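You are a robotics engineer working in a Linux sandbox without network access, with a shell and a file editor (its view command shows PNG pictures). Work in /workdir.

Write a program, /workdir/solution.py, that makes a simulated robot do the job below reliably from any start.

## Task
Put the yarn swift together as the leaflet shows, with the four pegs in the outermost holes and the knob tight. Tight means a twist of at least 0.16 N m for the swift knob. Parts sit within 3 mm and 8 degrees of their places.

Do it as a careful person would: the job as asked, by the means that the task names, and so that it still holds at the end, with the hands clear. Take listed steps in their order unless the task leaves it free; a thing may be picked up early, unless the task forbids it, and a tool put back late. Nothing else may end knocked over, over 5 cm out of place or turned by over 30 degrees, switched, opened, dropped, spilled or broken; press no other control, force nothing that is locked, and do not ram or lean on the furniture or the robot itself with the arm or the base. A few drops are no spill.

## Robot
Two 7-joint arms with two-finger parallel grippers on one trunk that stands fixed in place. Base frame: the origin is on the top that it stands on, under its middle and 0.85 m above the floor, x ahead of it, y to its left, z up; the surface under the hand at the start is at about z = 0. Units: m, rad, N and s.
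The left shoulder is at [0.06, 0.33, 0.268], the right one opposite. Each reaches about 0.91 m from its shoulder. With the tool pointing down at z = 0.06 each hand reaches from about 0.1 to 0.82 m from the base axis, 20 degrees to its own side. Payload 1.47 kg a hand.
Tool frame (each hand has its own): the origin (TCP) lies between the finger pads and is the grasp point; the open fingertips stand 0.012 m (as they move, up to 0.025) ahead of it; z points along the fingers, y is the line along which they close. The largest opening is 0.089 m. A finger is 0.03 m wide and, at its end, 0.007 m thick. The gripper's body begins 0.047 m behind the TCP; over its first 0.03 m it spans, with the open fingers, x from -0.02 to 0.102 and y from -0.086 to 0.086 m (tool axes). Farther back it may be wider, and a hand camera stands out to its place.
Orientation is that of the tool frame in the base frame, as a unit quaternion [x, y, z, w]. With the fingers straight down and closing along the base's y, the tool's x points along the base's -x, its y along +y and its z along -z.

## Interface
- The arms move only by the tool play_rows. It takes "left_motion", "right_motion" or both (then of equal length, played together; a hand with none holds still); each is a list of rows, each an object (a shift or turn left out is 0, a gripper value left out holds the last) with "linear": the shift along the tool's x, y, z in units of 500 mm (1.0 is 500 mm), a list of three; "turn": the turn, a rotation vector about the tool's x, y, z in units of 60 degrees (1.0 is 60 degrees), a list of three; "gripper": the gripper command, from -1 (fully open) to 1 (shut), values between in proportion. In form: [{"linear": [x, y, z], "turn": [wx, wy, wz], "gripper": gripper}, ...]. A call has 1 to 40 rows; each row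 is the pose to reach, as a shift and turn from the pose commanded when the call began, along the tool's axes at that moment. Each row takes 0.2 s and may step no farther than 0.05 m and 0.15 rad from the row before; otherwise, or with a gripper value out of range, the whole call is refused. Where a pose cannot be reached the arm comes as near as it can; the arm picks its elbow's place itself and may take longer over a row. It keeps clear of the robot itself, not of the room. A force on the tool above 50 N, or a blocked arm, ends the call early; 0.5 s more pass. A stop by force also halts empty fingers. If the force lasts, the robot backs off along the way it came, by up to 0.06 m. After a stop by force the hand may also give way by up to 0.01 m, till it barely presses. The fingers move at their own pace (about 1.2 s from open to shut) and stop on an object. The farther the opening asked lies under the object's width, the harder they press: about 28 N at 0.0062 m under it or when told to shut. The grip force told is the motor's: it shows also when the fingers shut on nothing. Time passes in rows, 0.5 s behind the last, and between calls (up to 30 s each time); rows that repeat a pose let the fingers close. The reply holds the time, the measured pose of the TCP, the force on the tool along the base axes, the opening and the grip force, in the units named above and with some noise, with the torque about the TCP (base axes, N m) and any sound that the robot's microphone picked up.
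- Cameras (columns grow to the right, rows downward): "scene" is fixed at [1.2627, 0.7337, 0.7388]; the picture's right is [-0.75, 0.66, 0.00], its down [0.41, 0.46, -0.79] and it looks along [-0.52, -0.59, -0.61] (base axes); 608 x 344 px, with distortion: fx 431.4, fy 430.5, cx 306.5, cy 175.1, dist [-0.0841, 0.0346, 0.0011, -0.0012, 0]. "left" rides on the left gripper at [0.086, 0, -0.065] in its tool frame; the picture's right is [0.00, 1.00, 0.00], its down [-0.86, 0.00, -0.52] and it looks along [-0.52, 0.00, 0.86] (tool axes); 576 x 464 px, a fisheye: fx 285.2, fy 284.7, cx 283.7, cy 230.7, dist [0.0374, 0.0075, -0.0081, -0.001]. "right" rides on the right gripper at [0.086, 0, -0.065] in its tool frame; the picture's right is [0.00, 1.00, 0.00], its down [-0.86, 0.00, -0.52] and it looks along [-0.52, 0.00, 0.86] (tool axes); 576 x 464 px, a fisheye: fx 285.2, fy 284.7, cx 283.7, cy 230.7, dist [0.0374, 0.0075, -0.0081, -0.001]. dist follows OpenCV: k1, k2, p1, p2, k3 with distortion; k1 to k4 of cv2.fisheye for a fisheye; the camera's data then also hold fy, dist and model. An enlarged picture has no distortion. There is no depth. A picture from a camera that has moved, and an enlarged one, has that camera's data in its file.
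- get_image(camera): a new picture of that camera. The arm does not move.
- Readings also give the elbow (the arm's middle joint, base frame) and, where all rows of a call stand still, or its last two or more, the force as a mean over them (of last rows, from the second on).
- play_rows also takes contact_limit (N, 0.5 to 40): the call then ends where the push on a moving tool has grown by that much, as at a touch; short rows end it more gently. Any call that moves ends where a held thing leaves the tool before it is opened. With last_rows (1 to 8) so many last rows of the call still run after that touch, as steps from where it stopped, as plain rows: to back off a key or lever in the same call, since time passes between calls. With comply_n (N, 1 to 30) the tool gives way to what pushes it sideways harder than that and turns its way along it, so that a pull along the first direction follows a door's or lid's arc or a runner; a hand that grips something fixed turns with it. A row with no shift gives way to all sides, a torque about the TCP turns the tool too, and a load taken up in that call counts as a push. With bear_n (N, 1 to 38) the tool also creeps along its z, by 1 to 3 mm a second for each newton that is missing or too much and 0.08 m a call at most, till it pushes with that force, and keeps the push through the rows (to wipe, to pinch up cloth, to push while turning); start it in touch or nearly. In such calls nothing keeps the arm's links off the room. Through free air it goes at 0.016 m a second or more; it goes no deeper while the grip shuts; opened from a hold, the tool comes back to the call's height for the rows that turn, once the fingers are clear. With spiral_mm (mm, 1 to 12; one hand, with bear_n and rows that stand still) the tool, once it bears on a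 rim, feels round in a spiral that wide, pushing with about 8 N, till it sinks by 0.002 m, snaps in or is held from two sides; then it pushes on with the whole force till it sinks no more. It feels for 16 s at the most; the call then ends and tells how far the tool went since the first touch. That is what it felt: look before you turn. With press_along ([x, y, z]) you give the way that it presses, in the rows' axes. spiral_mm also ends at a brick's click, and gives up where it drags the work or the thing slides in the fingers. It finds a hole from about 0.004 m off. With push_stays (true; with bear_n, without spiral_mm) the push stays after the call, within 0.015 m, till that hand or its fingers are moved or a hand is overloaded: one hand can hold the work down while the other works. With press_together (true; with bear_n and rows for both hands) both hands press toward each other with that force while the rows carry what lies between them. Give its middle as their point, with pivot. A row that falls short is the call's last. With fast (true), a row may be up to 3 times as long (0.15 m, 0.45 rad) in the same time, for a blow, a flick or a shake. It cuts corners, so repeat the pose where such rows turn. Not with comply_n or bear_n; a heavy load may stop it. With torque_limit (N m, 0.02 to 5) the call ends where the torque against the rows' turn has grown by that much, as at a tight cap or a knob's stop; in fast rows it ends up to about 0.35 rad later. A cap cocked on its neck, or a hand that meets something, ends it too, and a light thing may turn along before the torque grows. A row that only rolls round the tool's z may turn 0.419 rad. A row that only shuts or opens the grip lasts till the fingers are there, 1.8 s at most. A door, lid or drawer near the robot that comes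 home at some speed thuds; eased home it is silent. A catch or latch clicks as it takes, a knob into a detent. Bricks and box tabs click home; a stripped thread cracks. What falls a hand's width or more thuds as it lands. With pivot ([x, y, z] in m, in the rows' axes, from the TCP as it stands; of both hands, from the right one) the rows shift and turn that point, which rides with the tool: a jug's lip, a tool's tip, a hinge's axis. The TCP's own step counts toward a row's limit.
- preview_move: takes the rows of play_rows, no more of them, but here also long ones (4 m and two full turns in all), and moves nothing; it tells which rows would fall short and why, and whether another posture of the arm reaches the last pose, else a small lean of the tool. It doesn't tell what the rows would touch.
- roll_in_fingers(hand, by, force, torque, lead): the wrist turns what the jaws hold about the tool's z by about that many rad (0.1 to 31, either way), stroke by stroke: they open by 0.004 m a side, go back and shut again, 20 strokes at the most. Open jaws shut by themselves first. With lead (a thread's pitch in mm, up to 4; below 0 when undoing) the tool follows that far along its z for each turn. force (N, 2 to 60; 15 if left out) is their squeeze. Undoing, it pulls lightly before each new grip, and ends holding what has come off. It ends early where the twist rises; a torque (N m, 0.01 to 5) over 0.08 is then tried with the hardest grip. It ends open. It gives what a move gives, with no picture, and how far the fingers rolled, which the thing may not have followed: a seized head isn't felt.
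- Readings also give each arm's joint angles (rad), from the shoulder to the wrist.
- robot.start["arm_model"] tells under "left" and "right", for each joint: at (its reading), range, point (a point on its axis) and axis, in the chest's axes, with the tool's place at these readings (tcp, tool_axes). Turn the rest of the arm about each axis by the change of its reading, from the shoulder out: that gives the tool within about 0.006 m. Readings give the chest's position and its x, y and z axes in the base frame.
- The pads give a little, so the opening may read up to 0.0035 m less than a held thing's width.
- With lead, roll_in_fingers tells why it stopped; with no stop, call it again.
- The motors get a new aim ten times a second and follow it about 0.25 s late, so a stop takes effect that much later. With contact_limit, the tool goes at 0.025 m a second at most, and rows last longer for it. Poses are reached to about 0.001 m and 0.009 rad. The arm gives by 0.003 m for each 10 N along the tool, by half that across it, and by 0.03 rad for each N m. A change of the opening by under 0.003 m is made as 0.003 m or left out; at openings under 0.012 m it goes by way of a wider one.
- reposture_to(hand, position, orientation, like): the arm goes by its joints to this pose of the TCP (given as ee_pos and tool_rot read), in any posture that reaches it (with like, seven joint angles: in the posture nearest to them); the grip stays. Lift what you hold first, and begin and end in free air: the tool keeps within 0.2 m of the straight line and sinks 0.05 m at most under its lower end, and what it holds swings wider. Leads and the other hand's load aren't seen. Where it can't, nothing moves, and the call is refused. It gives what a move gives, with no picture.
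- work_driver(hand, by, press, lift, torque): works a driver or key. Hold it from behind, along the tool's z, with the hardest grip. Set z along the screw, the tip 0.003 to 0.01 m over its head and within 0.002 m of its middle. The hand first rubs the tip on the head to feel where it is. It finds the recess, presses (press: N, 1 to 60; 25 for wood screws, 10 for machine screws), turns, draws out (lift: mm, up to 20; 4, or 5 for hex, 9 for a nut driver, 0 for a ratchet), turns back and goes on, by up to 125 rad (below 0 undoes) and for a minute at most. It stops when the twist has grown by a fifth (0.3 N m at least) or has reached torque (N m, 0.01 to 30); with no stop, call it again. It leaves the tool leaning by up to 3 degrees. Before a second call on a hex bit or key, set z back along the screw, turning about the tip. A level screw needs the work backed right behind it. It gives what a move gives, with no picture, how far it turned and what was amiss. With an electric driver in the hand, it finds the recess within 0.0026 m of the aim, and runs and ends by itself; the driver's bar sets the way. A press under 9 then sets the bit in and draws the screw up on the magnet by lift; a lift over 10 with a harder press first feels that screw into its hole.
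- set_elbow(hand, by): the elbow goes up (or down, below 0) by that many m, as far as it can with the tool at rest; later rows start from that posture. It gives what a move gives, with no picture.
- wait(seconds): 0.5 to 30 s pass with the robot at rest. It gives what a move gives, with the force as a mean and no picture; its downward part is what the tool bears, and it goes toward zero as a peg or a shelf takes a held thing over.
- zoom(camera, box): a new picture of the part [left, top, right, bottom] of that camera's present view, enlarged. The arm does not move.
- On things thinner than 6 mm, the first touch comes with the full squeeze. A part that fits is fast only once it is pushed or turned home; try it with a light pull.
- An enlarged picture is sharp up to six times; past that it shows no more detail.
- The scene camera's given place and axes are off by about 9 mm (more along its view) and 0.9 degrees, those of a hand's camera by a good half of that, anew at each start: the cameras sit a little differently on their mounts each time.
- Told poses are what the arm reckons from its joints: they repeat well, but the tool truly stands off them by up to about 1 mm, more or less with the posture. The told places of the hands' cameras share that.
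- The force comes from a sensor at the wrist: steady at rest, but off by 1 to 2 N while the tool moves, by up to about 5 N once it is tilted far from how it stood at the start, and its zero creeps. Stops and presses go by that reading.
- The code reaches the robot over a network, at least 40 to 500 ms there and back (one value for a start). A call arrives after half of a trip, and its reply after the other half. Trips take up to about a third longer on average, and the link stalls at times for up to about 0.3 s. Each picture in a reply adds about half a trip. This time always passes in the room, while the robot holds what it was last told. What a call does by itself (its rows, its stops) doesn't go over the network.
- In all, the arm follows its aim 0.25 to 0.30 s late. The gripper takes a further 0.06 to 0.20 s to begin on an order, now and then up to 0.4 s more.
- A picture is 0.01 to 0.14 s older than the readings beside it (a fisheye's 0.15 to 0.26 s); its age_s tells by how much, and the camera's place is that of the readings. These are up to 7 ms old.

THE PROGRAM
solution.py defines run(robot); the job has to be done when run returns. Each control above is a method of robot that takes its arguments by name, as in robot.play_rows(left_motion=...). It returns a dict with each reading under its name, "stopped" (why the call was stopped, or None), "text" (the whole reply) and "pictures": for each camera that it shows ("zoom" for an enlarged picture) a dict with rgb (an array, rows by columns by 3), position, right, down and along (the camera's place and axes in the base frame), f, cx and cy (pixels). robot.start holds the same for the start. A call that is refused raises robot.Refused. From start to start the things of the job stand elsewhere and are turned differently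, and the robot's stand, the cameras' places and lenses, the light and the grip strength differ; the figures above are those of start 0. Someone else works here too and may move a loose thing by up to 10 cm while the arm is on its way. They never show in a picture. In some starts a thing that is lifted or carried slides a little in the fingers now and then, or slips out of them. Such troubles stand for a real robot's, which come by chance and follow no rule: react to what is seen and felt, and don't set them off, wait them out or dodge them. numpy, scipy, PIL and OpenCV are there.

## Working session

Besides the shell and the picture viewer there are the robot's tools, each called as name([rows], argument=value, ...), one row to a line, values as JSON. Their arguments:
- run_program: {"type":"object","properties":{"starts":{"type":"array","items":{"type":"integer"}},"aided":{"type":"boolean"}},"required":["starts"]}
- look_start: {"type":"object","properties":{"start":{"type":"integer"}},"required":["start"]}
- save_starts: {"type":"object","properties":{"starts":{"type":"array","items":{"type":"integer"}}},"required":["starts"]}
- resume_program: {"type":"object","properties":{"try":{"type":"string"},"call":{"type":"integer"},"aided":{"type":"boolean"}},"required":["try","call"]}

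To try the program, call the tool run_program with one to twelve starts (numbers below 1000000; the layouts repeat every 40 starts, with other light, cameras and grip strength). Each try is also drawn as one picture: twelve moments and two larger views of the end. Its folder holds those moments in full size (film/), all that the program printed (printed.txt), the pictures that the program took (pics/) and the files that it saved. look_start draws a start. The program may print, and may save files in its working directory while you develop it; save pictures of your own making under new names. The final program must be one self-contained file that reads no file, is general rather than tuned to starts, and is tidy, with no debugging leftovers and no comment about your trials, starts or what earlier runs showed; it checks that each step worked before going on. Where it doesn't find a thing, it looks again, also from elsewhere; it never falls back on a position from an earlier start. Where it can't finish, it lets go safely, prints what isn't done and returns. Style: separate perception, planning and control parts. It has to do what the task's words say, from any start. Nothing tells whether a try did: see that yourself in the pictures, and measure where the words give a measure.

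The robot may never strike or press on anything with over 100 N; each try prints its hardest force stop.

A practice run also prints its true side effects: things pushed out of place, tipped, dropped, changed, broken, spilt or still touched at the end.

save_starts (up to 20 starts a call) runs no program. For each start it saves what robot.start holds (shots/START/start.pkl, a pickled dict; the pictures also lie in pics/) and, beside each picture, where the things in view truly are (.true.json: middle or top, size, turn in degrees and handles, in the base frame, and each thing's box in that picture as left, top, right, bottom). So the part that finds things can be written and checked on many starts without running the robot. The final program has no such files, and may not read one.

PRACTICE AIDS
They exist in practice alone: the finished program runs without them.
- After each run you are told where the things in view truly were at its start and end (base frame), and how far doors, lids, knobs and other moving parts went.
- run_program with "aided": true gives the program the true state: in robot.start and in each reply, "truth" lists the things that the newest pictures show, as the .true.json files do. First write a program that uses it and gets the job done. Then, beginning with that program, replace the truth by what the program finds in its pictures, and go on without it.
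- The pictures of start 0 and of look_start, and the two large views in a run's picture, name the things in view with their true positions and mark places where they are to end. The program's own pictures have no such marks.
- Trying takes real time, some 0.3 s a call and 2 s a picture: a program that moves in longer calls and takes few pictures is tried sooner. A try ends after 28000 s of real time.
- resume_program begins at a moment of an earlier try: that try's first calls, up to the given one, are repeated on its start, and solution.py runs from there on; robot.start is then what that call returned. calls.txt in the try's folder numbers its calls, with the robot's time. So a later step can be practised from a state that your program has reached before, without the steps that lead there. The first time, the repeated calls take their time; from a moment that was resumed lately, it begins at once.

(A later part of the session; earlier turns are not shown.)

```bash
cd /workdir && cat src/c_*.py src/d_*.py
```

```text
# ======================================================================================
# Perception: cameras and outline fitting
# ======================================================================================

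class View:
    """One picture with its lens and its camera's pose: the told one, unless a better one is given."""

    def __init__(self, picture, camera=None):
        told = np.array([picture['right'], picture['down'], picture['along']]).T
        self.pose = pose(picture['position'], Rotation.from_matrix(told).as_matrix()) if camera is None else camera
        self.focal = np.array([picture['f'], picture.get('fy', picture['f'])])
        self.centre = np.array([picture['cx'], picture['cy']])
        self.model, self.dist = picture.get('model'), picture.get('dist')
        self.rgb = cv2.GaussianBlur(picture['rgb'].astype(np.float32), (0, 0), 0.7)
        self.log = np.log(self.rgb + 8)
        self.clear = np.zeros(self.rgb.shape[:2], np.float32)      # 1 where nothing known is in the way
        self.clear[3:-3, 3:-3] = 1
        if self.model == 'fisheye':
            rows, columns = np.indices(self.clear.shape)
            self.clear[np.hypot(columns - self.centre[0], rows - self.centre[1]) > 1.02 * self.focal[0]] = 0

    def project(self, points):
        local = (points - origin(self.pose)) @ axes(self.pose)
        flat = local[..., :2] / np.maximum(local[..., 2:], 1e-3)
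        r2 = dot(flat, flat)[..., None]
        if self.model == 'fisheye':
            r = np.sqrt(r2) + 1e-9
            flat = flat / r * np.arctan(r) * np.polyval([*self.dist[::-1], 1], np.arctan(r) ** 2)
        elif self.model:
            k1, k2, p1, p2, k3 = self.dist
            r2 = np.minimum(r2, 1.5)
            flat = flat * (np.polyval([k3, k2, k1, 1], r2) + 2 * (flat @ [p2, p1])[..., None]) + r2 * [p2, p1]
        return np.clip(flat * self.focal + self.centre, -9000, 9000)

    def scale(self, point):
        """Pixels to the metre at that point."""
        return self.focal[0] / max((point - origin(self.pose)) @ axis(self.pose, 2), 0.03)

    def hide(self, clouds, margin=3):
        """Marks the pixels behind these convex bodies as unusable."""
        for cloud in clouds:
            cloud = cloud[(cloud - origin(self.pose)) @ axis(self.pose, 2) > 0.004]
            if len(cloud) > 2:
                hull = cv2.convexHull(self.project(cloud).astype(np.int32))
                cv2.fillConvexPoly(self.clear, hull, 0)
                cv2.polylines(self.clear, [hull], True, 0, 2 * margin)
        return self

    def sees(self, points):
        return sample(self.clear, self.project(points)) > 0.99


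def sample(image, pixels):
    """The image's values at an array of (column, row) places; zero outside."""
    flat = pixels.reshape(-1, 2).astype(np.float32)
    padded = np.pad(flat, ((0, 1024 - len(flat) % 1024), (0, 0))).reshape(-1, 1024, 2)
    values = cv2.remap(image, padded, None, cv2.INTER_LINEAR)
    return values.reshape(-1, *image.shape[2:])[:len(flat)].reshape(pixels.shape[:-1] + image.shape[2:])


def quarter_turn(v):
    return np.stack([v[..., 1], -v[..., 0]], -1)


def silhouette(view, T, clouds, count):
    """Points on the outline of a union of convex bodies, and the outward directions in the picture."""
    hulls = []
    for cloud in clouds:
        pixels = view.project(place(T, cloud)).astype(np.float32)
        order = cv2.convexHull(pixels, returnPoints=False)[:, 0]
        hulls.append((cloud[order], pixels[order], length(np.roll(pixels[order], -1, 0) - pixels[order])))
    step = sum(sides.sum() for *_, sides in hulls) / count + 1e-6
    points, normals = [], []
    for cloud, pixels, sides in hulls:
        ends = np.cumsum(sides)
        run = np.arange(step / 2, ends[-1], step)
        this = np.searchsorted(ends, run)
        following = (this + 1) % len(cloud)
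        share = (1 - (ends[this] - run) / sides[this])[:, None]
        spots = pixels[this] + share * (pixels[following] - pixels[this])
        bare = np.ones(len(run), bool)
        for _, other, _ in hulls:
            if other is not pixels:
                outward = unit(quarter_turn(np.roll(other, -1, 0) - other))
                bare &= dot(spots[:, None] - other, outward).max(1) > 1.0
        points.append((cloud[this] + share * (cloud[following] - cloud[this]))[bare])
        normals.append(unit(quarter_turn(pixels[following] - pixels[this]))[bare])
    return np.concatenate(points), np.concatenate(normals)


def outline(view, shape, T):
    """The shape's edges that the view shows at pose T: points in its own frame, normals in the picture, and which are marks."""
    found = [(*silhouette(view, T, clouds, 90), False) for clouds in shape.bodies]
    eye = origin(inverse(T) @ view.pose)
    for edges in (shape.edges, shape.marks):
        points, tangent, outward, face = edges.swapaxes(0, 1)
        facing = (dot(unit(eye - points), face) > 0.2) | (length(face) == 0)
        spots, ahead, aside = (view.project(place(T, points + 1e-4 * v)) for v in (0, tangent, outward))
        normals = unit(quarter_turn(ahead - spots))
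        normals *= np.sign(dot(normals, aside - spots))[:, None]
        found.append((points[facing], normals[facing], edges is shape.marks))
    points, normals, marked = (np.concatenate(part) for part in zip(*[(p, n, np.full(len(p), m)) for p, n, m in found]))
    seen = view.sees(place(T, points))
    return points[seen], normals[seen], marked[seen]


def coarse_fit(views, shape, guess, spread, along):
    """Cross-entropy search for the pose whose outline has the shape's tone inside it."""
    random = np.random.default_rng(0)
    free = spread > 0
    mean, cover = np.zeros(6), np.diag(spread[free] ** 2)
    tones = [view.log @ np.float32(shape.tone) for view in views]
    for blur in np.geomspace(np.clip(0.4 * spread[:3].max(), 0.0008, 0.003), 0.0004, 6):
        changes = np.tile(mean, (500, 1))
        changes[1:, free] += random.multivariate_normal(np.zeros(free.sum()), cover, 499)
        poses = nudged(guess, changes, along)
        scores = [-0.004 * length(changes[:, free] / spread[free]) ** 2]
        for view, tone in zip(views, tones):
            points, normals, _ = outline(view, shape, poses[0])
            if len(points) > 8:
                sigma = np.clip(blur * view.scale(origin(poses[0])), 0.8, 14)
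                soft = cv2.GaussianBlur(tone, (0, 0), sigma)
                keep = np.unique(np.linspace(0, len(points) - 1, 160).astype(int))
                spots, across = view.project(place(poses, points[keep])), 1.3 * sigma * normals[keep]
                step = np.tanh((sample(soft, spots - across) - sample(soft, spots + across)) / 0.3)
                scores.append((step * sample(view.clear, spots + across) * sample(view.clear, spots - across)).mean(1))
        elite = changes[np.argsort(-sum(scores))[:30]]
        mean = elite[:10].mean(0)
        cover = 0.15 * cover + 1.2 * np.atleast_2d(np.cov(elite[:, free].T))
    return nudged(guess, mean, along)


def find_edges(view, shape, spots, normals, reach):
    """Along each normal, the offset of the best colour edge, and how far it can be trusted (0 to 1)."""
    steps = np.arange(-reach - 3, reach + 4)
    line = spots[:, None] + steps[:, None] * normals[:, None]
    colour = sum(sample(view.rgb, line + side * quarter_turn(normals)[:, None]) for side in (-1.2, 0, 1.2)) / 3
    tone = np.log(colour + 8) @ shape.tone
    slope = length(colour[:, 3:-1] - colour[:, 1:-3])
    drop = tone[:, :-4] - tone[:, 4:]
    before, here, after = slope[:, :-2], slope[:, 1:-1], slope[:, 2:]
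    trust = np.tanh(here / 14) * (0.2 + 0.8 * np.tanh(np.maximum(drop[:, 1:-1], 0) / 0.12))
    trust *= (here >= before) & (here >= after)
    best = np.argmax(trust * np.exp(-0.7 * (steps[3:-3] / reach) ** 2), 1)[:, None]
    before, here, after, trust = (np.take_along_axis(v, best, 1)[:, 0] for v in (before, here, after, trust))
    return steps[3:-3][best[:, 0]] + np.clip(0.5 * (after - before) / (2 * here - before - after + 1e-6), -1, 1), trust


FAIR_SUPPORT, GOOD_SUPPORT, SURE_SUPPORT = 0.45, 0.6, 0.72


@dataclass
class Fit:
    pose: np.ndarray
    support: float          # the share of the visible outline that lies on edges, in the worst view
    hidden: bool            # too little of the outline is in view to tell

    @property
    def good(self):
        return self.support > GOOD_SUPPORT and not self.hidden


def best_fit(fits):
    return max(fits, key=lambda found: found.support)


def fine_fit(views, shape, guess, spread, along, start):
    """Robust least squares from a start that is right to a few pixels, with the guess as the prior."""
    T, probes = start, np.diag(spread) * 1e-3
    for reach in (8, 6, 4, 4, 3, 3, 3):
        offset = np.concatenate([origin(T) - origin(guess), rotation_vector(T @ inverse(guess))])
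        offset = (offset.reshape(2, 3) @ along).ravel() / np.where(spread > 0, spread, np.inf)
        rows, targets, shares = [np.eye(6)], [-offset], []
        for view in views:
            points, normals, marked = outline(view, shape, T)
            if len(points) < 12:
                continue
            spots = view.project(place(T, points))
            gaps, trust = find_edges(view, shape, spots, normals, reach)
            slopes = dot(view.project(place(nudged(T, probes, along), points)) - spots, normals).T * 1e3
            root = np.sqrt(trust / (1 + (gaps / (0.2 * reach)) ** 2) ** 1.5)
            rows.append(slopes * root[:, None])
            targets.append(gaps * root)
            on_edge = (np.abs(gaps) < 0.8 + 0.0002 * view.scale(origin(T))) * np.minimum(trust / 0.6, 1)
            shares.append(np.mean([on_edge[group].mean() for group in (marked, ~marked) if group.sum() > 5]))
        A, b = np.concatenate(rows), np.concatenate(targets)
        T = nudged(T, np.linalg.solve(A.T @ A, A.T @ b) * spread, along)
    return Fit(T, min(shares, default=0.0), len(b) < 6 + 25)


def fit(views, shape, guess, spread, along=AXES, search=True):
    """The shape's pose near the guess; spread is the guess's doubt in shift and turn, 0 where it is fixed."""
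    spread = np.array(spread, float)
    starts = [guess, coarse_fit(views, shape, guess, spread, along)] if search else [guess]
    return best_fit(fine_fit(views, shape, guess, spread, along, start) for start in starts)


# ======================================================================================
# Perception: finding the kit
# ======================================================================================

SEARCH_MARGIN = 0.14        # how far round the board loose parts are looked for


@dataclass(eq=False)
class Scene:
    """What is known of the table: the board (its pose is that of its top), the racks and the things."""
    board: np.ndarray
    racks: list = field(default_factory=list)
    things: list = field(default_factory=list)
    fitted: list = field(default_factory=list)      # those of the things that sit on the swift

    def ground(self):
        table = Solid(shifted(self.board, -(BOARD_SIZE[2] + 0.05) * Z), np.array([2.0, 2.0, 0.05]))
        return [table, Solid(shifted(self.board, -BOARD_SIZE[2] / 2 * Z), BOARD_SIZE / 2)]

    def solids(self, without=()):
        """Everything that stands above the ground."""
        return self.racks + [s for thing in self.things if thing not in without for s in thing.solids()]

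    def of(self, *kinds):
        return [thing for thing in self.things if thing.kind in kinds]

    def cross(self):
        """The fitted things that turn together on the spindle."""
        return [thing for thing in self.fitted if thing.kind in (*ARMS, PEG)]

    def threaded(self, thing):
        """How far the thing's middle lies under the spindle's tip, if it is on the spindle."""
        offset = origin(self.of(FOOT)[0].pose) + SPINDLE_TOP * Z - origin(thing.pose)
        return max(offset[2], 0) * (length(level(offset)) < 0.01)

    def is_taken(self, T):
        """Whether a thing at this pose would stand in another one."""
        return any(solid.distance(origin(T)) < 0.002 for solid in self.solids() if solid.half[0] > 0.005)

    def mask(self, view, thing, without=()):
        """The view with all masked that may stand between the camera and the thing."""
        floor = thing.pose[2, 3] + 0.01 * (thing.kind is FOOT)
        hulls = [solid.hull() for solid in self.solids([thing, *without])]
        return view.hide([np.maximum(hull, [-9, -9, floor]) for hull in hulls if hull[:, 2].max() > floor + 0.001])

    def off_board(self, points):
        """How far the points lie outside the board's edge; below zero over it."""
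        return Solid(self.board, np.array([*BOARD_SIZE[:2] / 2, 9.0])).distance(points)

    def ground_height(self, points):
        return self.board[2, 3] - BOARD_SIZE[2] * (self.off_board(points) > 0)

    def top_height(self, points):
        """The height at which something let down at these points would come to rest."""
        height = self.ground_height(points)
        for solid in self.solids():
            if solid.half[0] > 0.012:
                over = solid.distance(level(points) + solid.pose[2, 3] * Z) < 0
                height = np.maximum(height, over * (solid.pose[2, 3] + solid.half[2]))
        return height

    def spots(self, step, margin):
        """A grid of points over the board and round it."""
        reach = BOARD_SIZE[:2] / 2 + margin
        return place(self.board, lattice(np.arange(-reach[0], reach[0], step), np.arange(-reach[1], reach[1], step), [0.0]))


def find_mount(views, tool):
    """The camera's pose in the tool frame, from its pictures of the open fingers; None if they are unclear."""
    found = fit(views, OPEN_FINGERS, tool, [0.006] * 3 + [0.012] * 3)
    return inverse(found.pose) @ views[0].pose if found.support > SURE_SUPPORT else None


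def find_board(views):
    """The pose of the board, to a few cm, from the patch of felt in any of the pictures; None if there is none."""
    step, size = 0.01, 241
    grid = lattice(*[(np.arange(size) - size // 2) * step] * 2, [BOARD_SIZE[2]])
    votes, seen = np.zeros(len(grid)), np.full(len(grid), 0.3)
    for view in views:
        red, green, blue = sample(view.log, view.project(grid)).T
        felt = (green - red > 0.03) & (green - red < 0.35) & (green - blue > -0.04) & (green - blue < 0.22) & (green > 4.1)
        weight = view.sees(grid) * (length(grid - origin(view.pose)) < 1.8) * (length(grid) < 1.15)
        votes, seen = votes + felt * weight, seen + weight
    evidence = np.float32(np.sqrt(votes / seen)).reshape(size, size)
    long, wide = np.rint(BOARD_SIZE[:2] / step).astype(int) | 1
    best, board = 0.15, None
    for angle in np.radians(np.arange(0, 180, 3)):
        turned = sample(evidence, (grid @ spin(Z, angle).T)[:, 1::-1] / step + size // 2).reshape(size, size)
        inside, around = cv2.blur(turned, (wide, long)), cv2.blur(turned, (wide + 12, long + 12))
        score = (2 * inside - 1.75 * around).ravel()
        if score.max() > best:
            best, board = score.max(), pose(spin(Z, angle) @ grid[score.argmax()], spin(Z, angle))
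    return board


def fit_board(view, rough):
    """The board's pose, by the edges of its felt in a near view."""
    guess = find_board([view])
    return fit([view], FELT, rough if guess is None else guess, [0.02, 0.02, 0, 0, 0, 0.04]).pose


def unseen_room(board):
    """The room over the board in which parts may stand that have not been found yet."""
    return Solid(board, np.array([*BOARD_SIZE[:2] / 2, RACK_HEIGHT + PEG_LENGTH]))


def likeness(kind, views, poses, probes=slice(None)):
    """From -1 to 1 for each pose: whether the part's tone is there and not beside it, over the views that show it."""
    points = place(poses, kind.probes[probes].reshape(-1, 3))
    total, seen = np.zeros(len(poses)), np.full(len(poses), 0.15)
    for view in views:
        pixels = view.project(points)
        tone, clear = sample(view.log @ np.float32(kind.shape.tone), pixels), sample(view.clear, pixels).mean(1)
        weight = (clear > 0.9) * np.minimum(0.45 / length(origin(poses) - origin(view.pose)), 1) ** 3
        total, seen = total + weight * np.tanh((tone[:, ::2] - tone[:, 1::2]) / 0.25).mean(1), seen + weight
    return total / seen


def likely_poses(kind, views, poses, count, apart):
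    """The best few of the poses, no two of them nearer than `apart`."""
    if len(poses) > 3000:
        poses = poses[np.argsort(-likeness(kind, views, poses, slice(0, 12, 3)))[:3000]]
    scores, best = likeness(kind, views, poses), []
    while len(best) < count and scores.max(initial=0) > 0.25:
        best.append(poses[scores.argmax()])
        scores[length(level(origin(poses) - origin(best[-1]))) < apart] = 0
    return best


def resting_spots(scene):
    """Points on the ground and on top of things where a loose part could lie."""
    spots = level(scene.spots(0.005, SEARCH_MARGIN))
    ground, top = scene.ground_height(spots), scene.top_height(spots)
    return np.concatenate([spots + ground[:, None] * Z, (spots + top[:, None] * Z)[top > ground]])


def arm_guesses(views, spots):
    """Arm poses that would put two of its holes on two dark dots."""
    dots = np.array([origin(T) for T in likely_poses(HOLE, views, pose(spots + ARM_HEIGHT * Z), 60, 0.015)])
    guesses = [shifted(pose(a - ARM_HEIGHT / 2 * Z, spin(Z, bearing(b - a))), -inner * unit(b - a))
               for a, b in itertools.permutations(dots, 2) for inner, outer in itertools.combinations([*-HOLES[::-1], *HOLES], 2)
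               if abs(length(b - a) - (outer - inner)) < 0.006 and abs(a[2] - b[2]) < 0.002]
    return np.reshape(guesses, (-1, 4, 4))


def guesses(kind, views, scene):
    """Rough poses at which a part of this kind may be, the likeliest first."""
    spots = resting_spots(scene)
    if kind in ARMS:
        return likely_poses(kind, views, arm_guesses(views, spots), 4, 0.02)
    if kind is not PEG:
        return likely_poses(kind, views, pose(spots + kind.height / 2 * Z), 2 if kind is FOOT else 6, 0.025)
    over_board = spots[(scene.off_board(spots) < 0) & (spots[:, 2] < scene.board[2, 3] + 0.001)]
    return likely_poses(kind, views, pose(over_board + (RACK_HEIGHT + PEG_LENGTH / 2 - TENON) * Z), 8, 0.02)


def lying_peg_guesses(views, scene):
    spots = resting_spots(scene)[::2] + PEG.width / 2 * Z
    darkest = sum(sample(v.log @ np.float32(BROWN), v.project(spots)) * v.sees(spots) for v in views)
    spots = spots[np.argsort(-darkest / (0.3 + sum(v.sees(spots) for v in views)))[:1500]]
    turns = spin(Z, np.radians(np.arange(0, 360, 10))) @ spin(Y, np.pi / 2)
    return likely_poses(PEG, views, pose(spots[:, None], turns).reshape(-1, 4, 4), 6, 0.03)


def shape_at(kind, T):
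    return STANDING_PEG if kind is PEG and axis(T, 2)[2] > 0.9 else kind.shape


def settle_pose(kind, views, guess, doubt=0.004):
    """The best fit near the guess: upright if that explains the outline, else however the part is tipped."""
    shape, turn = shape_at(kind, guess), kind.turn_doubt
    tipped = angle_between(axis(guess, 2), Z) > 0.1
    if not tipped:
        upright = pose(origin(guess), swing(axis(guess, 2), Z) @ axes(guess))
        best = fit(views, shape, upright, [doubt, doubt, 0.0007, 0, 0, turn])
        if best.support > 0.85 or kind is FOOT:
            return best
    tip = {WASHER: 0.3, KNOB: 0.3, PEG: 0.08}.get(kind, 0.04)
    starts = [guess]
    if kind in (WASHER, KNOB) and not tipped:
        starts = [pose(origin(best.pose), spin(heading(a), 0.55) @ axes(guess)) for a in np.arange(5) * 0.4 * np.pi]
    elif kind is PEG and axis(guess, 2)[2] < 0.5:
        starts.append(guess @ pose(-0.008 * Z, spin(X, np.pi)))
    spread = [doubt, doubt, 0.008 if kind is PEG else 0.003, tip, tip, turn]
    loose = best_fit(fit(views, shape, T, spread, axes(T)) for T in starts)
    return loose if tipped or loose.support > best.support + 0.08 else best


def shown_share(view, thing):
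    """How much of the thing is in the picture and not masked."""
    return view.sees(thing.hull()).mean()


def fit_held(kind, view, guess):
    """The pose of a part between the pads, which fix it but for a slide and a turn in their plane."""
    turn = kind.turn_doubt if kind is KNOB else 0.004 * (kind in ARMS)
    return fit([view], kind.shape, guess, [0.003, 0.0003, 0.003, 0.005, 0.07, turn], axes(guess))


def fit_turned(view, arm):
    """The pose of an arm that may have turned on the spindle."""
    fits = []
    for angle, doubt in ((0, 0.02), (0, 0.2), (0.35, 0.2), (-0.35, 0.2), (0.7, 0.15), (-0.7, 0.15)):
        guess = arm.pose @ pose(R=spin(Z, angle))
        fits.append(fit([view], arm.kind.shape, guess, [0.0015, 0.0015, 0.001, 0.002, 0.005, doubt], axes(guess)))
        if fits[-1].support > SURE_SUPPORT:
            break
    return best_fit(fits)


def fit_seated(view, thing, depth):
    """The pose of a part that was let go over its seat, and may have stuck up to that much higher."""
    aside, up, tip = {PEG: (0.001, 0.002, 0.02), KNOB: (0.0007, 0.003, 0.03), WASHER: (0.0007, 0.004, 0.02)}.get(
        thing.kind, (0.001, 0.004, 0.01))
    spread = [aside, aside, up, tip, tip, 2 * thing.kind.turn_doubt]
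    fits = [fit([view], shape_at(thing.kind, thing.pose), shifted(thing.pose, height * Z), spread, axes(thing.pose))
            for height in np.arange(0, depth + 0.003, 0.009)]
    return fits[0] if fits[0].support > best_fit(fits).support - 0.05 else best_fit(fits)


def notch_evidence(views, T):
    """How much better the arm's middle hole shows on the floor of a notch than on its top face, from -1 to 1."""
    trust = []
    for depth in (0.0, ARM_HEIGHT / 2):
        hole = Shape(WOOD, edges=hole_edge((ARM_HEIGHT / 2 - depth) * Z, 0.0046, Z))
        trust.append(sum(fit([view], hole, T, [1e-4, 1e-4, 0, 0, 0, 0], search=False).support for view in views))
    return trust[1] - trust[0]


def racks_under(pegs, board):
    """The racks' solids, from the pegs that stand in them."""
    racks = []
    for a, b in itertools.combinations_with_replacement([origin(peg.pose) for peg in pegs], 2):
        if length(a - b) < 0.1:
            middle = level(a + b) / 2 + (board[2, 3] + RACK_HEIGHT / 2) * Z
            half = np.array([length(a - b) + 2 * RACK_OVERHANG, RACK_WIDTH, RACK_HEIGHT]) / 2
            racks.append((Solid(pose(middle, axes(board)), half), length(a - b)))
    pairs = [rack for rack, span in racks if span > 0]
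    return pairs + [rack for rack, span in racks if span == 0 and all(p.distance(origin(rack.pose)) > 0 for p in pairs)]
```

```bash
cd /workdir && sed -n 1,300p src/e_*.py
```

```text
# ======================================================================================
# Planning: arm postures
# ======================================================================================

SIDES = ('left', 'right')
DOWN = np.diag([-1.0, 1.0, -1.0])       # the tool's axes with the fingers straight down
ELBOW_OUT = np.radians(22)              # the preferred lean of the elbow, away from the other arm


class Arm:
    """The kinematics and the bulk of one arm."""

    def __init__(self, start, side):
        model = start['arm_model'][side]
        chest = pose(start['chest position'], np.array(start['chest axes']).T)
        self.outward = 1.0 if side == 'left' else -1.0
        self.rest = np.array(model['at'])
        self.low, self.high = np.array(model['range']).T
        self.points = place(chest, np.array(model['point']))
        self.axes = unit(np.array(model['axis']) @ axes(chest).T)
        self.rest_tool = chest @ pose(model['tcp'], Rotation.from_matrix(np.array(model['tool_axes']).T).as_matrix())
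        self.shoulder, _, upper, elbow, wrist, _, flange = self.points
        inward = -0.075 * self.outward * self.axes[1]
        bulk = [(1, self.shoulder + inward, self.shoulder + 0.3 * (upper - self.shoulder) + inward, 2, 0.06),
                (1, self.shoulder, upper, 4, 0.06), (3, elbow, elbow + 0.07 * self.outward * self.axes[3], 2, 0.058),
                (3, elbow, wrist, 6, 0.062), (5, flange, flange - 0.05 * self.axes[6] * np.sign(
                    self.axes[6] @ axis(self.rest_tool, 2)), 2, 0.048)]
        self.carrier = np.concatenate([[joint] * count for joint, _, _, count, _ in bulk])
        self.centres = np.concatenate([np.linspace(a, b, count) for _, a, b, count, _ in bulk])
        self.radii = np.concatenate([[radius] * count for *_, count, radius in bulk])

    def frames(self, q):
        """For each joint, the motion of the link behind it from where it is at the model's readings."""
        T, out = pose(), []
        for j in range(7):
            turn = spin(self.axes[j], q[..., j] - self.rest[j])
            T = T @ pose(self.points[j] - turn @ self.points[j], turn)
            out.append(T)
        return np.stack(out, -3)

    def tool(self, q):
        return self.frames(q)[..., 6, :, :] @ self.rest_tool

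    def spheres(self, q, carried):
        """Centres and radii of the spheres that cover the links and, after them, what the tool carries."""
        frames = self.frames(q)
        links = frames[..., self.carrier, :, :]
        centres = rotate(axes(links), self.centres) + origin(links)
        tool = frames[..., 6, :, :] @ self.rest_tool
        return np.concatenate([centres, place(tool, carried[:, :3])], -2), np.concatenate([self.radii, carried[:, 3]])

    def postures(self, tools, samples=88):
        """Inverse kinematics, by stepping through the last joint: (tool index, joint angles, elbow lean, stretch)."""
        a, (S, _, _, E, W, _, F) = self.axes, self.points
        index = np.repeat(np.arange(len(tools)), samples)
        d7 = np.tile(np.linspace(self.low[6] + 0.05, self.high[6] - 0.05, samples) - self.rest[6], len(tools))
        motion, back = (tools @ inverse(self.rest_tool))[index], spin(a[6], -d7)
        reach = rotate(axes(motion), back @ (W - F) + F) + origin(motion) - S
        u, v = W - E, S - E
        across = length(np.cross(u, a[3])) * length(np.cross(v, a[3]))
        cos4 = (u @ u + v @ v - 2 * (u @ a[3]) * (v @ a[3]) - dot(reach, reach)) / (2 * across)
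        index, d7, R6, reach, cos4 = (x[np.abs(cos4) < 1] for x in (index, d7, axes(motion) @ back, reach, cos4))
        fold = angle_about(a[3], u, v)
        d4 = fold - np.sign(fold) * np.arccos(cos4)
        R4, line = spin(a[3], d4), unit(reach)
        aim = swing(R4 @ u - v, line)
        a5, a6 = aim @ R4 @ a[4], R6 @ a[5]
        along = dot(a5, line) * dot(a6, line)
        cosine, sine = dot(a5, a6) - along, dot(np.cross(line, a5), a6)
        ratio = (a[4] @ a[5] - along) / np.maximum(np.hypot(cosine, sine), 1e-9)
        R3 = spin(line, np.arctan2(sine, cosine) + [[1], [-1]] * np.arccos(np.clip(ratio, -1, 1))) @ aim
        lean = -self.outward * angle_about(line, Z, R3 @ -v)
        branch, keep = np.nonzero((np.abs(ratio) < 1) & (np.abs(lean - ELBOW_OUT) < 0.9))
        R3, lean = R3[branch, keep], lean[branch, keep]
        upper, wrist = R3 @ a[2], (R3 @ R4[keep]).swapaxes(1, 2) @ R6[keep]
        d1 = angle_about(a[0], a[1], np.array([1, -1])[:, None, None] * np.cross(a[0], upper))
        d2 = angle_about(a[1], a[2], rotate(spin(a[0], -d1), upper))
        d3 = angle_about(a[2], a[1], spin(a[1], -d2) @ spin(a[0], -d1) @ R3 @ a[1])
        d5 = angle_about(a[4], a[5], wrist @ a[5])
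        d6 = angle_about(a[5], a[4], spin(a[4], -d5) @ wrist @ a[4])
        middle = (self.low + self.high) / 2
        q = wrap(np.stack(np.broadcast_arrays(d1, d2, d3, d4[keep], d5, d6, d7[keep]), -1) + self.rest - middle) + middle
        branch, good = np.nonzero(np.all((q > self.low + 0.03) & (q < self.high - 0.03), -1) & (np.abs(q[..., 2]) < 1.9))
        return index[keep][good], q[branch, good], lean[good], length(reach[keep][good])


def least_of_each(index, cost, values, count):
    """For each index below count: the value with the least cost, and that cost (inf where there is none)."""
    order = np.argsort(-cost)
    best, least = np.zeros((count, values.shape[1])), np.full(count, np.inf)
    best[index[order]], least[index[order]] = values[order], cost[order]
    return best, least


def gaps(solids, centres, radii, margin=0.0):
    """For each solid, how near the spheres come to it (over the last axis of spheres)."""
    return np.array([(s.distance(centres, margin) - radii).min(-1) for s in solids] + [np.ones(centres.shape[:-2])])


def sphere_gap(centres, radii, others, other_radii):
    return (length(centres[..., :, None, :] - others[..., None, :, :]) - radii[:, None] - other_radii).min((-1, -2))


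def shortfall(gap, wanted):
    """0 where the gap is as wanted or more, 1 where it is shut."""
    return np.maximum(1 - gap / wanted, 0)


def blocked_sight(solids, eyes, target):
    """For each eye, from 0 to 1 or more: how much the solids are in its way to the target."""
    rays = np.linspace(target + 0.02 * unit(eyes - target), eyes, 25, axis=1)
    return shortfall(gaps(solids, rays, 0.0).min(0), 0.018)


def between(a, b, count):
    """Evenly spaced poses from a to b."""
    share = np.linspace(0, 1, count)[:, None]
    turn = rotation_vector(b @ inverse(a))
    return nudged(a, share * np.concatenate([origin(b) - origin(a), turn]))


def backed_off(tools, distance):
    return shifted(tools, -distance * axis(tools, 2))


# ======================================================================================
# Planning: grasps, placings, viewpoints and routes
# ======================================================================================

COARSE_HAND = np.concatenate([PALM_SPHERES[21:], mm([[0, 35, -20, 35], [0, -35, -20, 35], [0, 0, 5, 25]])])
HOVER, LIFT, RETREAT = 0.07, 0.03, 0.05


def approach_opening(kind):
    return kind.width + 0.013


def release_opening(kind):
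    return kind.width + 0.008


def hand_spheres(*openings):
    return np.concatenate([PALM_SPHERES] + [finger_spheres(opening) for opening in openings])


def part_spheres(kind, hold):
    """Spheres that cover a held part, in the tool frame."""
    half = kind.solids[0].half
    radius = half.min()
    centres = lattice(*[np.linspace(radius - h, h - radius, int(np.ceil(1.2 * (h - radius) / radius)) + 1) for h in half])
    return np.column_stack([place(hold, centres), np.full(len(centres), radius)])


def holds(kind):
    """The ways to hold a part, as its poses in the tool frame; the fingertips end above its underside."""
    out, tip = [], fingertip(kind.width)
    for lean in np.radians(sorted({*kind.leans, *np.negative(kind.leans)}, key=abs)):
        R, low_side = spin(Y, lean) @ DOWN, -np.sign(lean)
        if kind is PEG:
            out.append(inverse(pose(0.033 * Z - R @ [0, 0, tip - 0.006 - 0.01 * np.cos(lean)], R)))
            continue
        height = kind.grip_span[0] - (R @ [0.0145 * low_side, 0, tip])[2]
        for off_centre in [0.0] if kind in ARMS else mm(0, 4, 8) * low_side if lean else mm(0, 6, -6):
            out.append(inverse(pose(height * Z - level(R @ [off_centre, 0, tip - 0.006]), R)))
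    return np.array(out)


def pinched(hold):
    """The hold as closing pads make it: in their middle, with the part's y along theirs."""
    up = unit(axis(hold, 2) * [1, 0, 1])
    return pose(origin(hold) * [1, 0, 1], np.column_stack([np.cross(Y, up), Y, up]))


def seating_tool(kind, seat, hold, near):
    """The tool pose, turned like `near`, that has the held part on its seat."""
    turn = angle_about(Z, axis(seat.pose, 1), axis(near @ hold, 1))
    return seat.pose @ pose(R=spin(Z, np.round(turn / np.pi) * np.pi if kind in ARMS else turn)) @ inverse(hold)


def following(tool, kind, before, after):
    """The tool pose, moved as a part has moved."""
    R = axes(after) @ axes(before).T if kind in ARMS else swing(axis(before, 2), axis(after, 2))
    return pose(origin(after), R) @ shifted(tool, -origin(before))


def pad_contact(kind, hold):
    """Over what length the pads lie against a part held so."""
    points = place(hold, np.linspace(*kind.grip_span, 30)[:, None] * Z)
    depth = fingertip(kind.width) - PAD_INSET - points[..., 2]
    inside = (np.abs(points[..., 0]) < PAD_HALF_WIDTH) & (depth > 0) & (depth < PAD_LENGTH)
    return inside.mean(-1) * np.ptp(kind.grip_span)


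def turns_about(kind, T):
    """The part's pose, turned about its own z in all the ways that it is taken or put."""
    if kind not in ARMS:
        side = np.cross(Z, axis(T, 2)) if abs(axis(T, 2)[2]) < 0.99 else Y
        T = T @ pose(R=spin(Z, angle_about(axis(T, 2), axis(T, 1), side)))
    return T @ pose(R=spin(Z, np.arange(kind.turns) * 2 * np.pi / kind.turns))


@dataclass(eq=False)
class Seat:
    """Where a part belongs: a point on another thing, reached straight down from `depth` above it."""
    base: Thing
    offset: np.ndarray              # the part's middle in the frame of the base
    depth: float
    short: float = 0.0015           # how far above its place the fingers let it go
    angle: float = 0.0              # the bearing of its x
    across: Thing = None            # an arm that it has to cross at right angles
    slack: float = 0.004            # by how much it may stop above that and still sink home by itself

    @property
    def pose(self):
        angle = bearing(axis(self.across.pose, 0)) + np.pi / 2 if self.across else self.angle
        return pose(origin(self.base.pose @ pose(self.offset)), spin(Z, angle))

    def bears(self, thing):
        return length(origin(thing.pose) - origin(self.pose)) < 0.004 and angle_between(axis(thing.pose, 2), Z) < 0.12


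@dataclass
class Reach:
    """A tool pose for one hand, and the posture in which the arm comes to it."""
    side: str
    tool: np.ndarray
    posture: np.ndarray
    cost: float = 0.0


@dataclass
class Route:
    """A way to a tool pose: straight to `rise`, by the joints to `over`, then straight on; or straight all the way."""
    cost: float
    postures: np.ndarray
    rise: np.ndarray = None
    over: Reach = None


class Planner:
    def __init__(self, start, scene):
        self.arms = {side: Arm(start, side) for side in SIDES}
        self.scene = scene
        self.shunned = {side: [] for side in SIDES}     # postures that have not worked
        self.trunk = [Solid(pose(0.35 * Z), np.array([0.04, 0.04, 0.35]), True)] + [
            Solid(pose(level(arm.shoulder) + 0.165 * Z), np.array([0.066, 0.066, 0.165]), True) for arm in self.arms.values()]

    def supposing(self, things):
        """A planner for the same table with these things on it."""
        other = copy.copy(self)
        other.scene = Scene(self.scene.board, self.scene.racks, list(things))
        return other

    def exposure(self, side, centres, radii, ceiling):
        """How far the spheres dip below the ceiling away from the board, where nothing is known of the table."""
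        away = np.minimum(self.scene.off_board(centres) - 0.09, length(level(centres - self.arms[side].shoulder)) - 0.15)
        return np.minimum(np.clip(away + radii, 0, 0.1), np.clip(ceiling - centres[..., 2] + radii, 0, 0.1)).max(-1) / 0.1

    def body_gap(self, side, centres, radii):
        """How near the forearm and hand come to the trunk, to their own upper arm and to the table."""
        carrier = self.arms[side].carrier
        near, far = np.sum(carrier == 1), len(carrier) - 5
        outer, outer_radii = centres[..., far:, :], radii[far:]
        own = sphere_gap(outer, outer_radii, centres[..., :near, :], radii[:near])
        trunk = gaps(self.trunk, centres[..., near:, :], radii[near:]).min(0)
        table = (centres[..., near:len(carrier), 2] - radii[near:len(carrier)]).min(-1) - 0.1
        return np.minimum(np.minimum(own, trunk), table + 0.04)

    def postures(self, side, tools, near=None):
        """The easiest posture for each tool pose and its cost; with near, the nearest posture and how far it is."""
        arm = self.arms[side]
        index, q, lean, stretch = arm.postures(tools)
        if near is not None:
            return least_of_each(index, np.abs(q - np.broadcast_to(near, (len(tools), 7))[index]).max(1), q, len(tools))
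        centres, radii = arm.spheres(q, COARSE_HAND)
        gap = self.body_gap(side, centres, radii)
        other = level(self.arms[SIDES[side == 'left']].shoulder)
        crowding = Solid(pose(other + 0.25 * Z), np.array([0.085, 0.085, 0.25]), True).distance(centres) - radii
        cost = (((lean - ELBOW_OUT) / 0.45) ** 2 + 3 * shortfall(np.minimum(q - arm.low, arm.high - q).min(1), 0.35) ** 2
                + 2 * (np.maximum(stretch - 0.61, 0) / 0.03) ** 2 + 3 * (np.abs(q[:, 4]) > 1.75)
                + 6 * shortfall(gap, 0.05) ** 2 + 6 * shortfall(crowding.min(1), 0.06) ** 2
                + 3 * self.exposure(side, centres, radii, 0.3))
        for failed in self.shunned[side]:
            cost += 8 * shortfall(np.abs(q - failed).max(1), 0.7)
        return least_of_each(index, np.where(gap > 0.005, cost, np.inf), q, len(tools))

    def crowding(self, paths, spheres, solids):
        """The cost of how near the hand comes to things along each path of tool poses; inf where it touches."""
        centres = place(paths, spheres[:, :3]).reshape(len(paths), -1, 3)
        radii, middle = np.tile(spheres[:, 3], paths.shape[1]), origin(paths).mean((0, 1))
        room = gaps([s for s in solids if s.distance(middle) < 0.22], centres, radii, 0.0015)
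        floor = gaps(self.scene.ground(), centres, radii).min(0)
        cost = (0.008 / (np.maximum(room, 0) + 0.004)) ** 2
        return np.where((room.min(0) > 0) & (floor > 0), cost.sum(0), np.inf)

    def rate(self, side, tools, cost, stops, now):
        """Adds the arm's cost to that of each tool pose; the arm comes from stops[0] and passes the others."""
        cost, postures = cost.copy(), np.zeros((len(tools), 7))
```

```bash
cd /workdir && sed -n 301,600p src/e_*.py
```

```text
        live = np.flatnonzero(np.isfinite(cost))
        if len(live):
            q, strain = self.postures(side, tools[live])
            cost[live] += strain
            live, q = live[np.isfinite(strain)], q[np.isfinite(strain)]
        for stop in stops[::-1] if len(live) else ():
            postures[live], change = self.postures(side, stop[live], q)
            cost[live] += np.where(change < 0.9, change, np.inf)
        return cost + 0.25 * np.abs(postures - now).max(1), postures

    def grasp_paths(self, tools):
        return np.stack([backed_off(tools, d) for d in np.linspace(0, HOVER, 5)] + [shifted(tools, LIFT * Z)], 1)

    def clear_of_ground(self, thing, tools):
        """The tool poses, raised as far as needed for the fingers to close over what the thing lies on."""
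        spheres = hand_spheres(approach_opening(thing.kind), thing.kind.width)
        under = [s for s in self.scene.solids([thing]) if s.pose[2, 3] + s.half[2] < thing.pose[2, 3] - thing.kind.height / 3]
        depth = gaps(self.scene.ground() + under, place(tools, spheres[:, :3]), spheres[:, 3]).min(0)
        return shifted(tools, np.clip(0.0008 - depth, 0, 0.02)[:, None] * Z)

    def grasps(self, thing, side, now, ways=None, without=()):
        """Tool poses that take the thing, with their costs and postures; a row for each way to hold it."""
        kind, solids = thing.kind, self.scene.solids([thing, *without])
        ways = holds(kind) if ways is None else ways
        frames = turns_about(kind, thing.pose)
        tools = (frames[None] @ inverse(ways)[:, None]).reshape(-1, 4, 4)
        spheres = hand_spheres(approach_opening(kind), kind.width)
        tools = self.clear_of_ground(thing, tools)
        contact = pad_contact(kind, inverse(tools) @ thing.pose)
        cost = np.where(contact > 0.0025, 0.008 / (contact + 1e-6), np.inf) + 1.5 * angle_between(axis(tools, 2), -Z)
        live = np.isfinite(cost)
        if live.any():
            eyes = origin(backed_off(tools[live], HOVER) @ pose(EYE))
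            cost[live] += self.crowding(self.grasp_paths(tools[live]), spheres, solids)
            cost[live] += 3 * blocked_sight(solids, eyes, origin(thing.pose)) ** 2
        cost, postures = self.rate(side, tools, cost, [backed_off(tools, HOVER), shifted(tools, LIFT * Z)], now)
        return [x.reshape(len(ways), len(frames), *x.shape[1:]) for x in (tools, cost, postures)]

    def best_grasps(self, thing, joints, bias, count):
        """The easiest few grasps of the thing by either hand: their tool poses and costs."""
        rated = {side: self.grasps(thing, side, joints[side]) for side in SIDES}
        tools = np.concatenate([rated[side][0].reshape(-1, 4, 4) for side in SIDES])
        cost = np.concatenate([rated[side][1].ravel() + bias[side] for side in SIDES])
        best = np.argsort(cost)[:min(count, np.isfinite(cost).sum())]
        return tools[best], cost[best]

    def placings(self, thing, seat, side, now, ways):
        """Tool poses that set the held thing on its seat, with their costs and postures; a row for each hold."""
        kind = thing.kind
        frames = turns_about(kind, shifted(seat.pose, seat.short * Z))
        tools = (frames[None] @ inverse(ways)[:, None]).reshape(-1, 4, 4)
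        lean = angle_between(axis(tools, 2), -Z)
        above = shifted(tools, (seat.depth + 0.02) * Z)
        paths = np.stack([tools, shifted(tools, seat.depth / 2 * Z), above, backed_off(tools, RETREAT / 2),
                          backed_off(tools, RETREAT)], 1)
        cost = self.crowding(paths, hand_spheres(release_opening(kind)), self.scene.solids([thing])) + 1.5 * lean
        cost, postures = self.rate(side, tools, cost, [above, backed_off(tools, RETREAT)], now)
        return [x.reshape(len(ways), len(frames), *x.shape[1:]) for x in (tools, cost, postures)]

    def pick(self, thing, seat, joints, bias):
        """The best grasp of the thing from which the same hand can bring it to its seat; None if there is none."""
        best = None
        for side in sorted(bias, key=bias.get):
            if best is not None and best.cost < bias[side] + 3:
                break
            tools, cost, postures = self.grasps(thing, side, joints[side])
            usable = np.isfinite(cost).any(1)
            if usable.any():
                onward = self.placings(thing, seat, side, joints[side], holds(thing.kind)[usable])[1]
                cost[usable] += onward.min(1)[:, None] + bias[side]
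                best = min(filter(None, [best, cheapest(side, tools, cost, postures)]), key=lambda r: r.cost, default=None)
        return best

    def screwing_grasp(self, knob, joints, bias):
        """An upright grasp of the knob that leaves the wrist room to turn."""
        options = []
        for side in SIDES:
            tools, cost, postures = self.grasps(Thing(KNOB, pose(origin(knob.pose))), side, joints[side], holds(KNOB)[:1], [knob])
            options.append(cheapest(side, tools, cost + bias[side] + 0.3 * np.abs(postures[..., 6]), postures))
        return min(filter(None, options), key=lambda reach: reach.cost, default=None)

    def put(self, thing, seat, side, now, hold):
        return cheapest(side, *self.placings(thing, seat, side, now, hold[None]))

    def viewpoint(self, target, distance, side, now, mount, avoid=(), subject=None):
        """The best tool pose for looking down on the target, from another side than the places to avoid."""
        yaw, tilt, across, up = np.radians(lattice(np.arange(0, 360, 30), [0, 15, 30], [-22, 0, 22], [0, 22])).T
        R = spin(Z, yaw) @ spin(Y, tilt) @ DOWN
        sight = rotate(R @ axes(mount), unit(np.stack([np.tan(across), -np.tan(up), np.ones_like(up)], -1)))
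        eyes = target - distance * sight
        tools = pose(eyes - R @ origin(mount), R)
        solids, spheres = self.scene.solids(), hand_spheres(FULL_OPENING)
        room = gaps(solids + self.scene.ground(), place(tools, spheres[:, :3]), spheres[:, 3]).min(0)
        cost = np.where(room > 0.025, 6 * angle_between(sight, -Z) ** 2, np.inf)
        if subject:
            cost += 8 * blocked_sight(self.scene.solids([subject, *self.scene.of(FOOT)]), eyes, target)
        for eye in avoid:
            cost += 8 * shortfall(angle_between(eyes - target, eye - target), 0.6)
        return cheapest(side, tools, *self.rate(side, tools, cost, [tools], now))

    def raised(self, side, tool, posture, height):
        """The tool brought up to the height, and in toward the shoulder as far as its reach needs; with its posture."""
        if tool[2, 3] >= height:
            return tool, posture
        inward = unit(level(self.arms[side].shoulder - origin(tool)))
        tools = shifted(tool, (height - tool[2, 3]) * Z + np.array([0, 0.015, 0.03, 0.06, 0.1, 0.15])[:, None] * inward)
        postures, change = self.postures(side, tools, posture)
        best = np.argmin(change + 0.25 * np.arange(len(tools)))
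        return (tools[best], postures[best]) if change[best] < 1.2 else (tool, posture)

    def path_cost(self, side, postures, spheres, solids, wanted, tools=None):
        """The risk of going through these postures; with tools, the hand follows those poses exactly."""
        centres, radii = self.arms[side].spheres(postures, spheres)
        if tools is not None:
            centres[:, -len(spheres):] = place(tools, spheres[:, :3])
        moving = len(self.arms[side].carrier) - 5
        room = gaps(solids + self.scene.ground(), centres[:, moving:], radii[moving:]).min(0)
        room = room - min(room[0], room[-1], 0) * (tools is not None)
        body = self.body_gap(side, centres, radii)
        return (10 * shortfall(room.min(), wanted) + 100 * (room.min() < -0.001) + 10 * shortfall(body.min(), 0.02)
                + 3 * self.exposure(side, centres, radii, 0.32).mean())

    def route(self, tool, posture, goal, spheres, without=()):
        """The safest way from the tool pose and posture to the goal."""
        side, solids, found = goal.side, self.scene.solids(without), []
        if length(origin(goal.tool) - origin(tool)) < 0.15 and np.abs(goal.posture - posture).max() < 0.6:
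            way = np.linspace(posture, goal.posture, 12)
            found.append(Route(self.path_cost(side, way, spheres, solids, 0.008, between(tool, goal.tool, 12)) - 1, way))
        for height in (0.0, 0.17, 0.21, 0.25, 0.3, 0.36):
            up, up_posture = self.raised(side, tool, posture, height)
            over, over_posture = self.raised(side, goal.tool, goal.posture, height)
            legs = [np.linspace(a, b, count) for a, b, count in
                    ((posture, up_posture, 8), (up_posture, over_posture, 30), (over_posture, goal.posture, 8))]
            cost = (self.path_cost(side, legs[1], spheres, solids, 0.03) + 5 * height
                    + 0.3 * self.path_cost(side, legs[0], spheres, solids, 0.003, between(tool, up, 8))
                    + 0.3 * self.path_cost(side, legs[2], spheres, solids, 0.003, between(over, goal.tool, 8)))
            found.append(Route(cost, np.concatenate(legs), up, Reach(side, over, over_posture, cost)))
        return min(found, key=lambda route: route.cost)

    def sidestep(self, side, tool, posture, spheres, without):
        """A level step out from under whatever keeps the hand's load from rising; None if there is none."""
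        solids = self.scene.solids(without)
        tools = shifted(tool, np.concatenate([ring(radius, 0.0, 12) for radius in (0.03, 0.06, 0.09, 0.13)]))
        paths = np.array([np.concatenate([between(tool, T, 6), between(T, shifted(T, 0.1 * Z), 8)]) for T in tools])
        room = gaps(solids, place(paths, spheres[:, :3]), spheres[:, 3]).min(0)
        cost = 10 * shortfall(room[:, 1:].min(1), 0.015) + 10 * length(origin(tools) - origin(tool))
        postures, change = self.postures(side, tools, posture)
        return cheapest(side, tools, np.where((room[:, 1:].min(1) > 0) & (change < 1), cost, np.inf), postures)

    def beside(self, reach, tools, spheres, without=()):
        """The roomiest of some tool poses near a known one, in a posture like its own; the first where all have room."""
        postures, change = self.postures(reach.side, tools, reach.posture)
        room = gaps(self.scene.solids(without), place(tools, spheres[:, :3]), spheres[:, 3]).min(0)
        cost = 4 * shortfall(room, 0.01) + change + 0.3 * np.arange(len(tools))
        return cheapest(reach.side, tools, np.where(change < 1.2, cost, np.inf), postures)

    def arm_gap(self, side, postures, spheres, other_postures):
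        """For each posture of the other arm, how near this arm comes to its outer links in any of its postures."""
        other = self.arms[SIDES[side == 'left']]
        centres, radii = self.arms[side].spheres(postures[::3], spheres)
        others, other_radii = other.spheres(other_postures, COARSE_HAND)
        outer = np.sum(other.carrier == 1) - 1
        return sphere_gap(centres.reshape(-1, 3), np.tile(radii, len(centres)), others[:, outer:], other_radii[outer:])

    def parking(self, side, now, other_postures, other_spheres):
        """A high posture before the arm's own shoulder, turned outward as far as the other arm's work needs."""
        arm = self.arms[side]
        out, yaw = np.radians(lattice(np.arange(0, 101, 20), np.arange(0, 360, 45))).T
        tools = pose(level(arm.shoulder) + 0.33 * heading(arm.outward * out) + 0.37 * Z, spin(Z, yaw) @ DOWN)
        cost, postures = self.rate(side, tools, 1.5 * out, [tools], now)
        room = self.arm_gap(SIDES[side == 'left'], other_postures, other_spheres, postures)
        return cheapest(side, tools, cost + 20 * shortfall(room, 0.12), postures)


def cheapest(side, tools, cost, postures):
    best = np.unravel_index(np.argmin(cost), cost.shape)
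    return Reach(side, tools[best], postures[best], cost[best]) if np.isfinite(cost[best]) else None


# ======================================================================================
# Planning: the places of the parts
# ======================================================================================

def spindle_seat(foot, kind, underside, **more):
    """The seat of a part that goes over the spindle till its underside is that high above the foot's sole."""
    return Seat(foot, (underside + kind.height / 2) * Z, SPINDLE_TOP - underside, **more)


def lower_arm_seat(foot, angle):
    return spindle_seat(foot, LOWER_ARM, CROSS_BOTTOM, angle=angle)


def upper_arm_seat(foot, lower):
    """The fingers meet the lower arm when the notches are half way into each other; from there it sinks by itself."""
    return spindle_seat(foot, UPPER_ARM, CROSS_BOTTOM, short=ARM_HEIGHT / 2 + 0.0005, across=lower)


def knob_seat(foot):
    return spindle_seat(foot, KNOB, SPINDLE_TOP - KNOB_SEAT, short=0.0, slack=0.003)


def peg_seats(arms):
    return [Seat(arm, np.array([end * HOLES[-1], 0, ARM_HEIGHT / 2 + PEG_LENGTH / 2 - TENON]), TENON,
                 slack=0.007)
            for arm in arms for end in (1, -1)]


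def round_about(tool, rings):
    """Tool poses on level rings round this one; each ring is a radius and a count."""
    across = spin(Z, bearing(axis(tool, 1)) + np.pi / 2)
    return [shifted(tool, across @ spot) for radius, count in rings for spot in ring(radius, 0.0, count)]


def turned_about(tool, point, angles):
    """The tool pose, turned by each of the angles about the upright through the point."""
    return [pose(point, spin(Z, angle)) @ shifted(tool, -point) for angle in angles]


def laid_cross(foot, angle):
    lower = Thing(LOWER_ARM, lower_arm_seat(foot, angle).pose)
    return [lower, Thing(UPPER_ARM, upper_arm_seat(foot, lower).pose)]


def cross_angle(planner, foot, arms, later, joints, bias):
    """The bearing for the lower arm that leaves the most room for the arms, their holes and the parts taken later."""
    angles = np.radians(np.arange(0, 180, 7.5))
    crosses = [laid_cross(foot, angle) for angle in angles]
    others = planner.scene.solids([foot, *arms]) + planner.trunk
    spheres = np.array([np.concatenate([part_spheres(arm.kind, arm.pose) for arm in cross]) for cross in crosses])
    total = 60 * shortfall(gaps(others, spheres[..., :3], spheres[..., 3]).min(0), 0.035) ** 2
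    column = Solid(arms[1].pose, arms[1].solids()[0].half + Z)         # the upper arm has to come up past the lower one
    lower = spheres[:, :spheres.shape[1] // 2]
    total += 100 * shortfall(gaps([column], lower[..., :3], lower[..., 3]).min(0), 0.025) ** 2
    for thing in [arms[1], *later]:
        tools, cost = planner.best_grasps(thing, joints, bias, 40)
        paths, hand = planner.grasp_paths(tools), hand_spheres(approach_opening(thing.kind))
        for i, cross in enumerate(crosses if len(cost) else ()):
            solids = [solid for arm in cross if arm.kind is not thing.kind for solid in arm.solids()]
            hindrance = np.min(cost + planner.crowding(paths, hand, solids)) - cost.min()
            total[i] += min(hindrance, 6 if thing.kind in (WASHER, KNOB) else 30)
    bare = planner.supposing(thing for thing in planner.scene.things if thing not in arms)

    def strain(i):
        steps = [(LOWER_ARM, lower_arm_seat(foot, angles[i])), (UPPER_ARM, upper_arm_seat(foot, crosses[i][0]))]
        steps += [(PEG, seat) for seat in peg_seats(crosses[i])]
        return sum(min(40, *(bare.placings(Thing(kind, seat.pose), seat, side, joints[side], holds(kind)[:7:3])[1].min() + bias[side]
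                             for side in SIDES)) for kind, seat in steps)

    return angles[min(np.argsort(total)[:6], key=lambda i: total[i] + 0.5 * strain(i))]


def spare_seat(planner, thing, side, now, others=()):
    """A free place on the board, near the thing, from which the hand can take it again; None if there is none."""
    scene = planner.supposing([*planner.scene.things, *others]).scene
    spots = scene.spots(0.02, -0.025)
    low, high = (gaps(scene.solids([thing]), spots[:, None] + height * Z, 0.0).min(0) for height in (0.012, 0.07))
    cost = 20 * shortfall(low, 0.05) ** 2 + 20 * shortfall(high, 0.1) ** 2 + 3 * length(spots - origin(thing.pose))
    rated = []
    for spot in spots[np.argsort(np.where(low > 0.022, cost, np.inf))[:8]]:
        seat = Seat(Thing(HOLE, pose(spot)), thing.kind.height / 2 * Z, 0.0, 0.0005)
        moved = Thing(thing.kind, seat.pose)
        trial = planner.supposing([moved] + [other for other in scene.things if other is not thing])
        rated.append((trial.grasps(moved, side, now, holds(thing.kind)[:1])[1].min(), seat))
    cost, seat = min(rated, key=lambda pair: pair[0])
    return seat if np.isfinite(cost) else None
```

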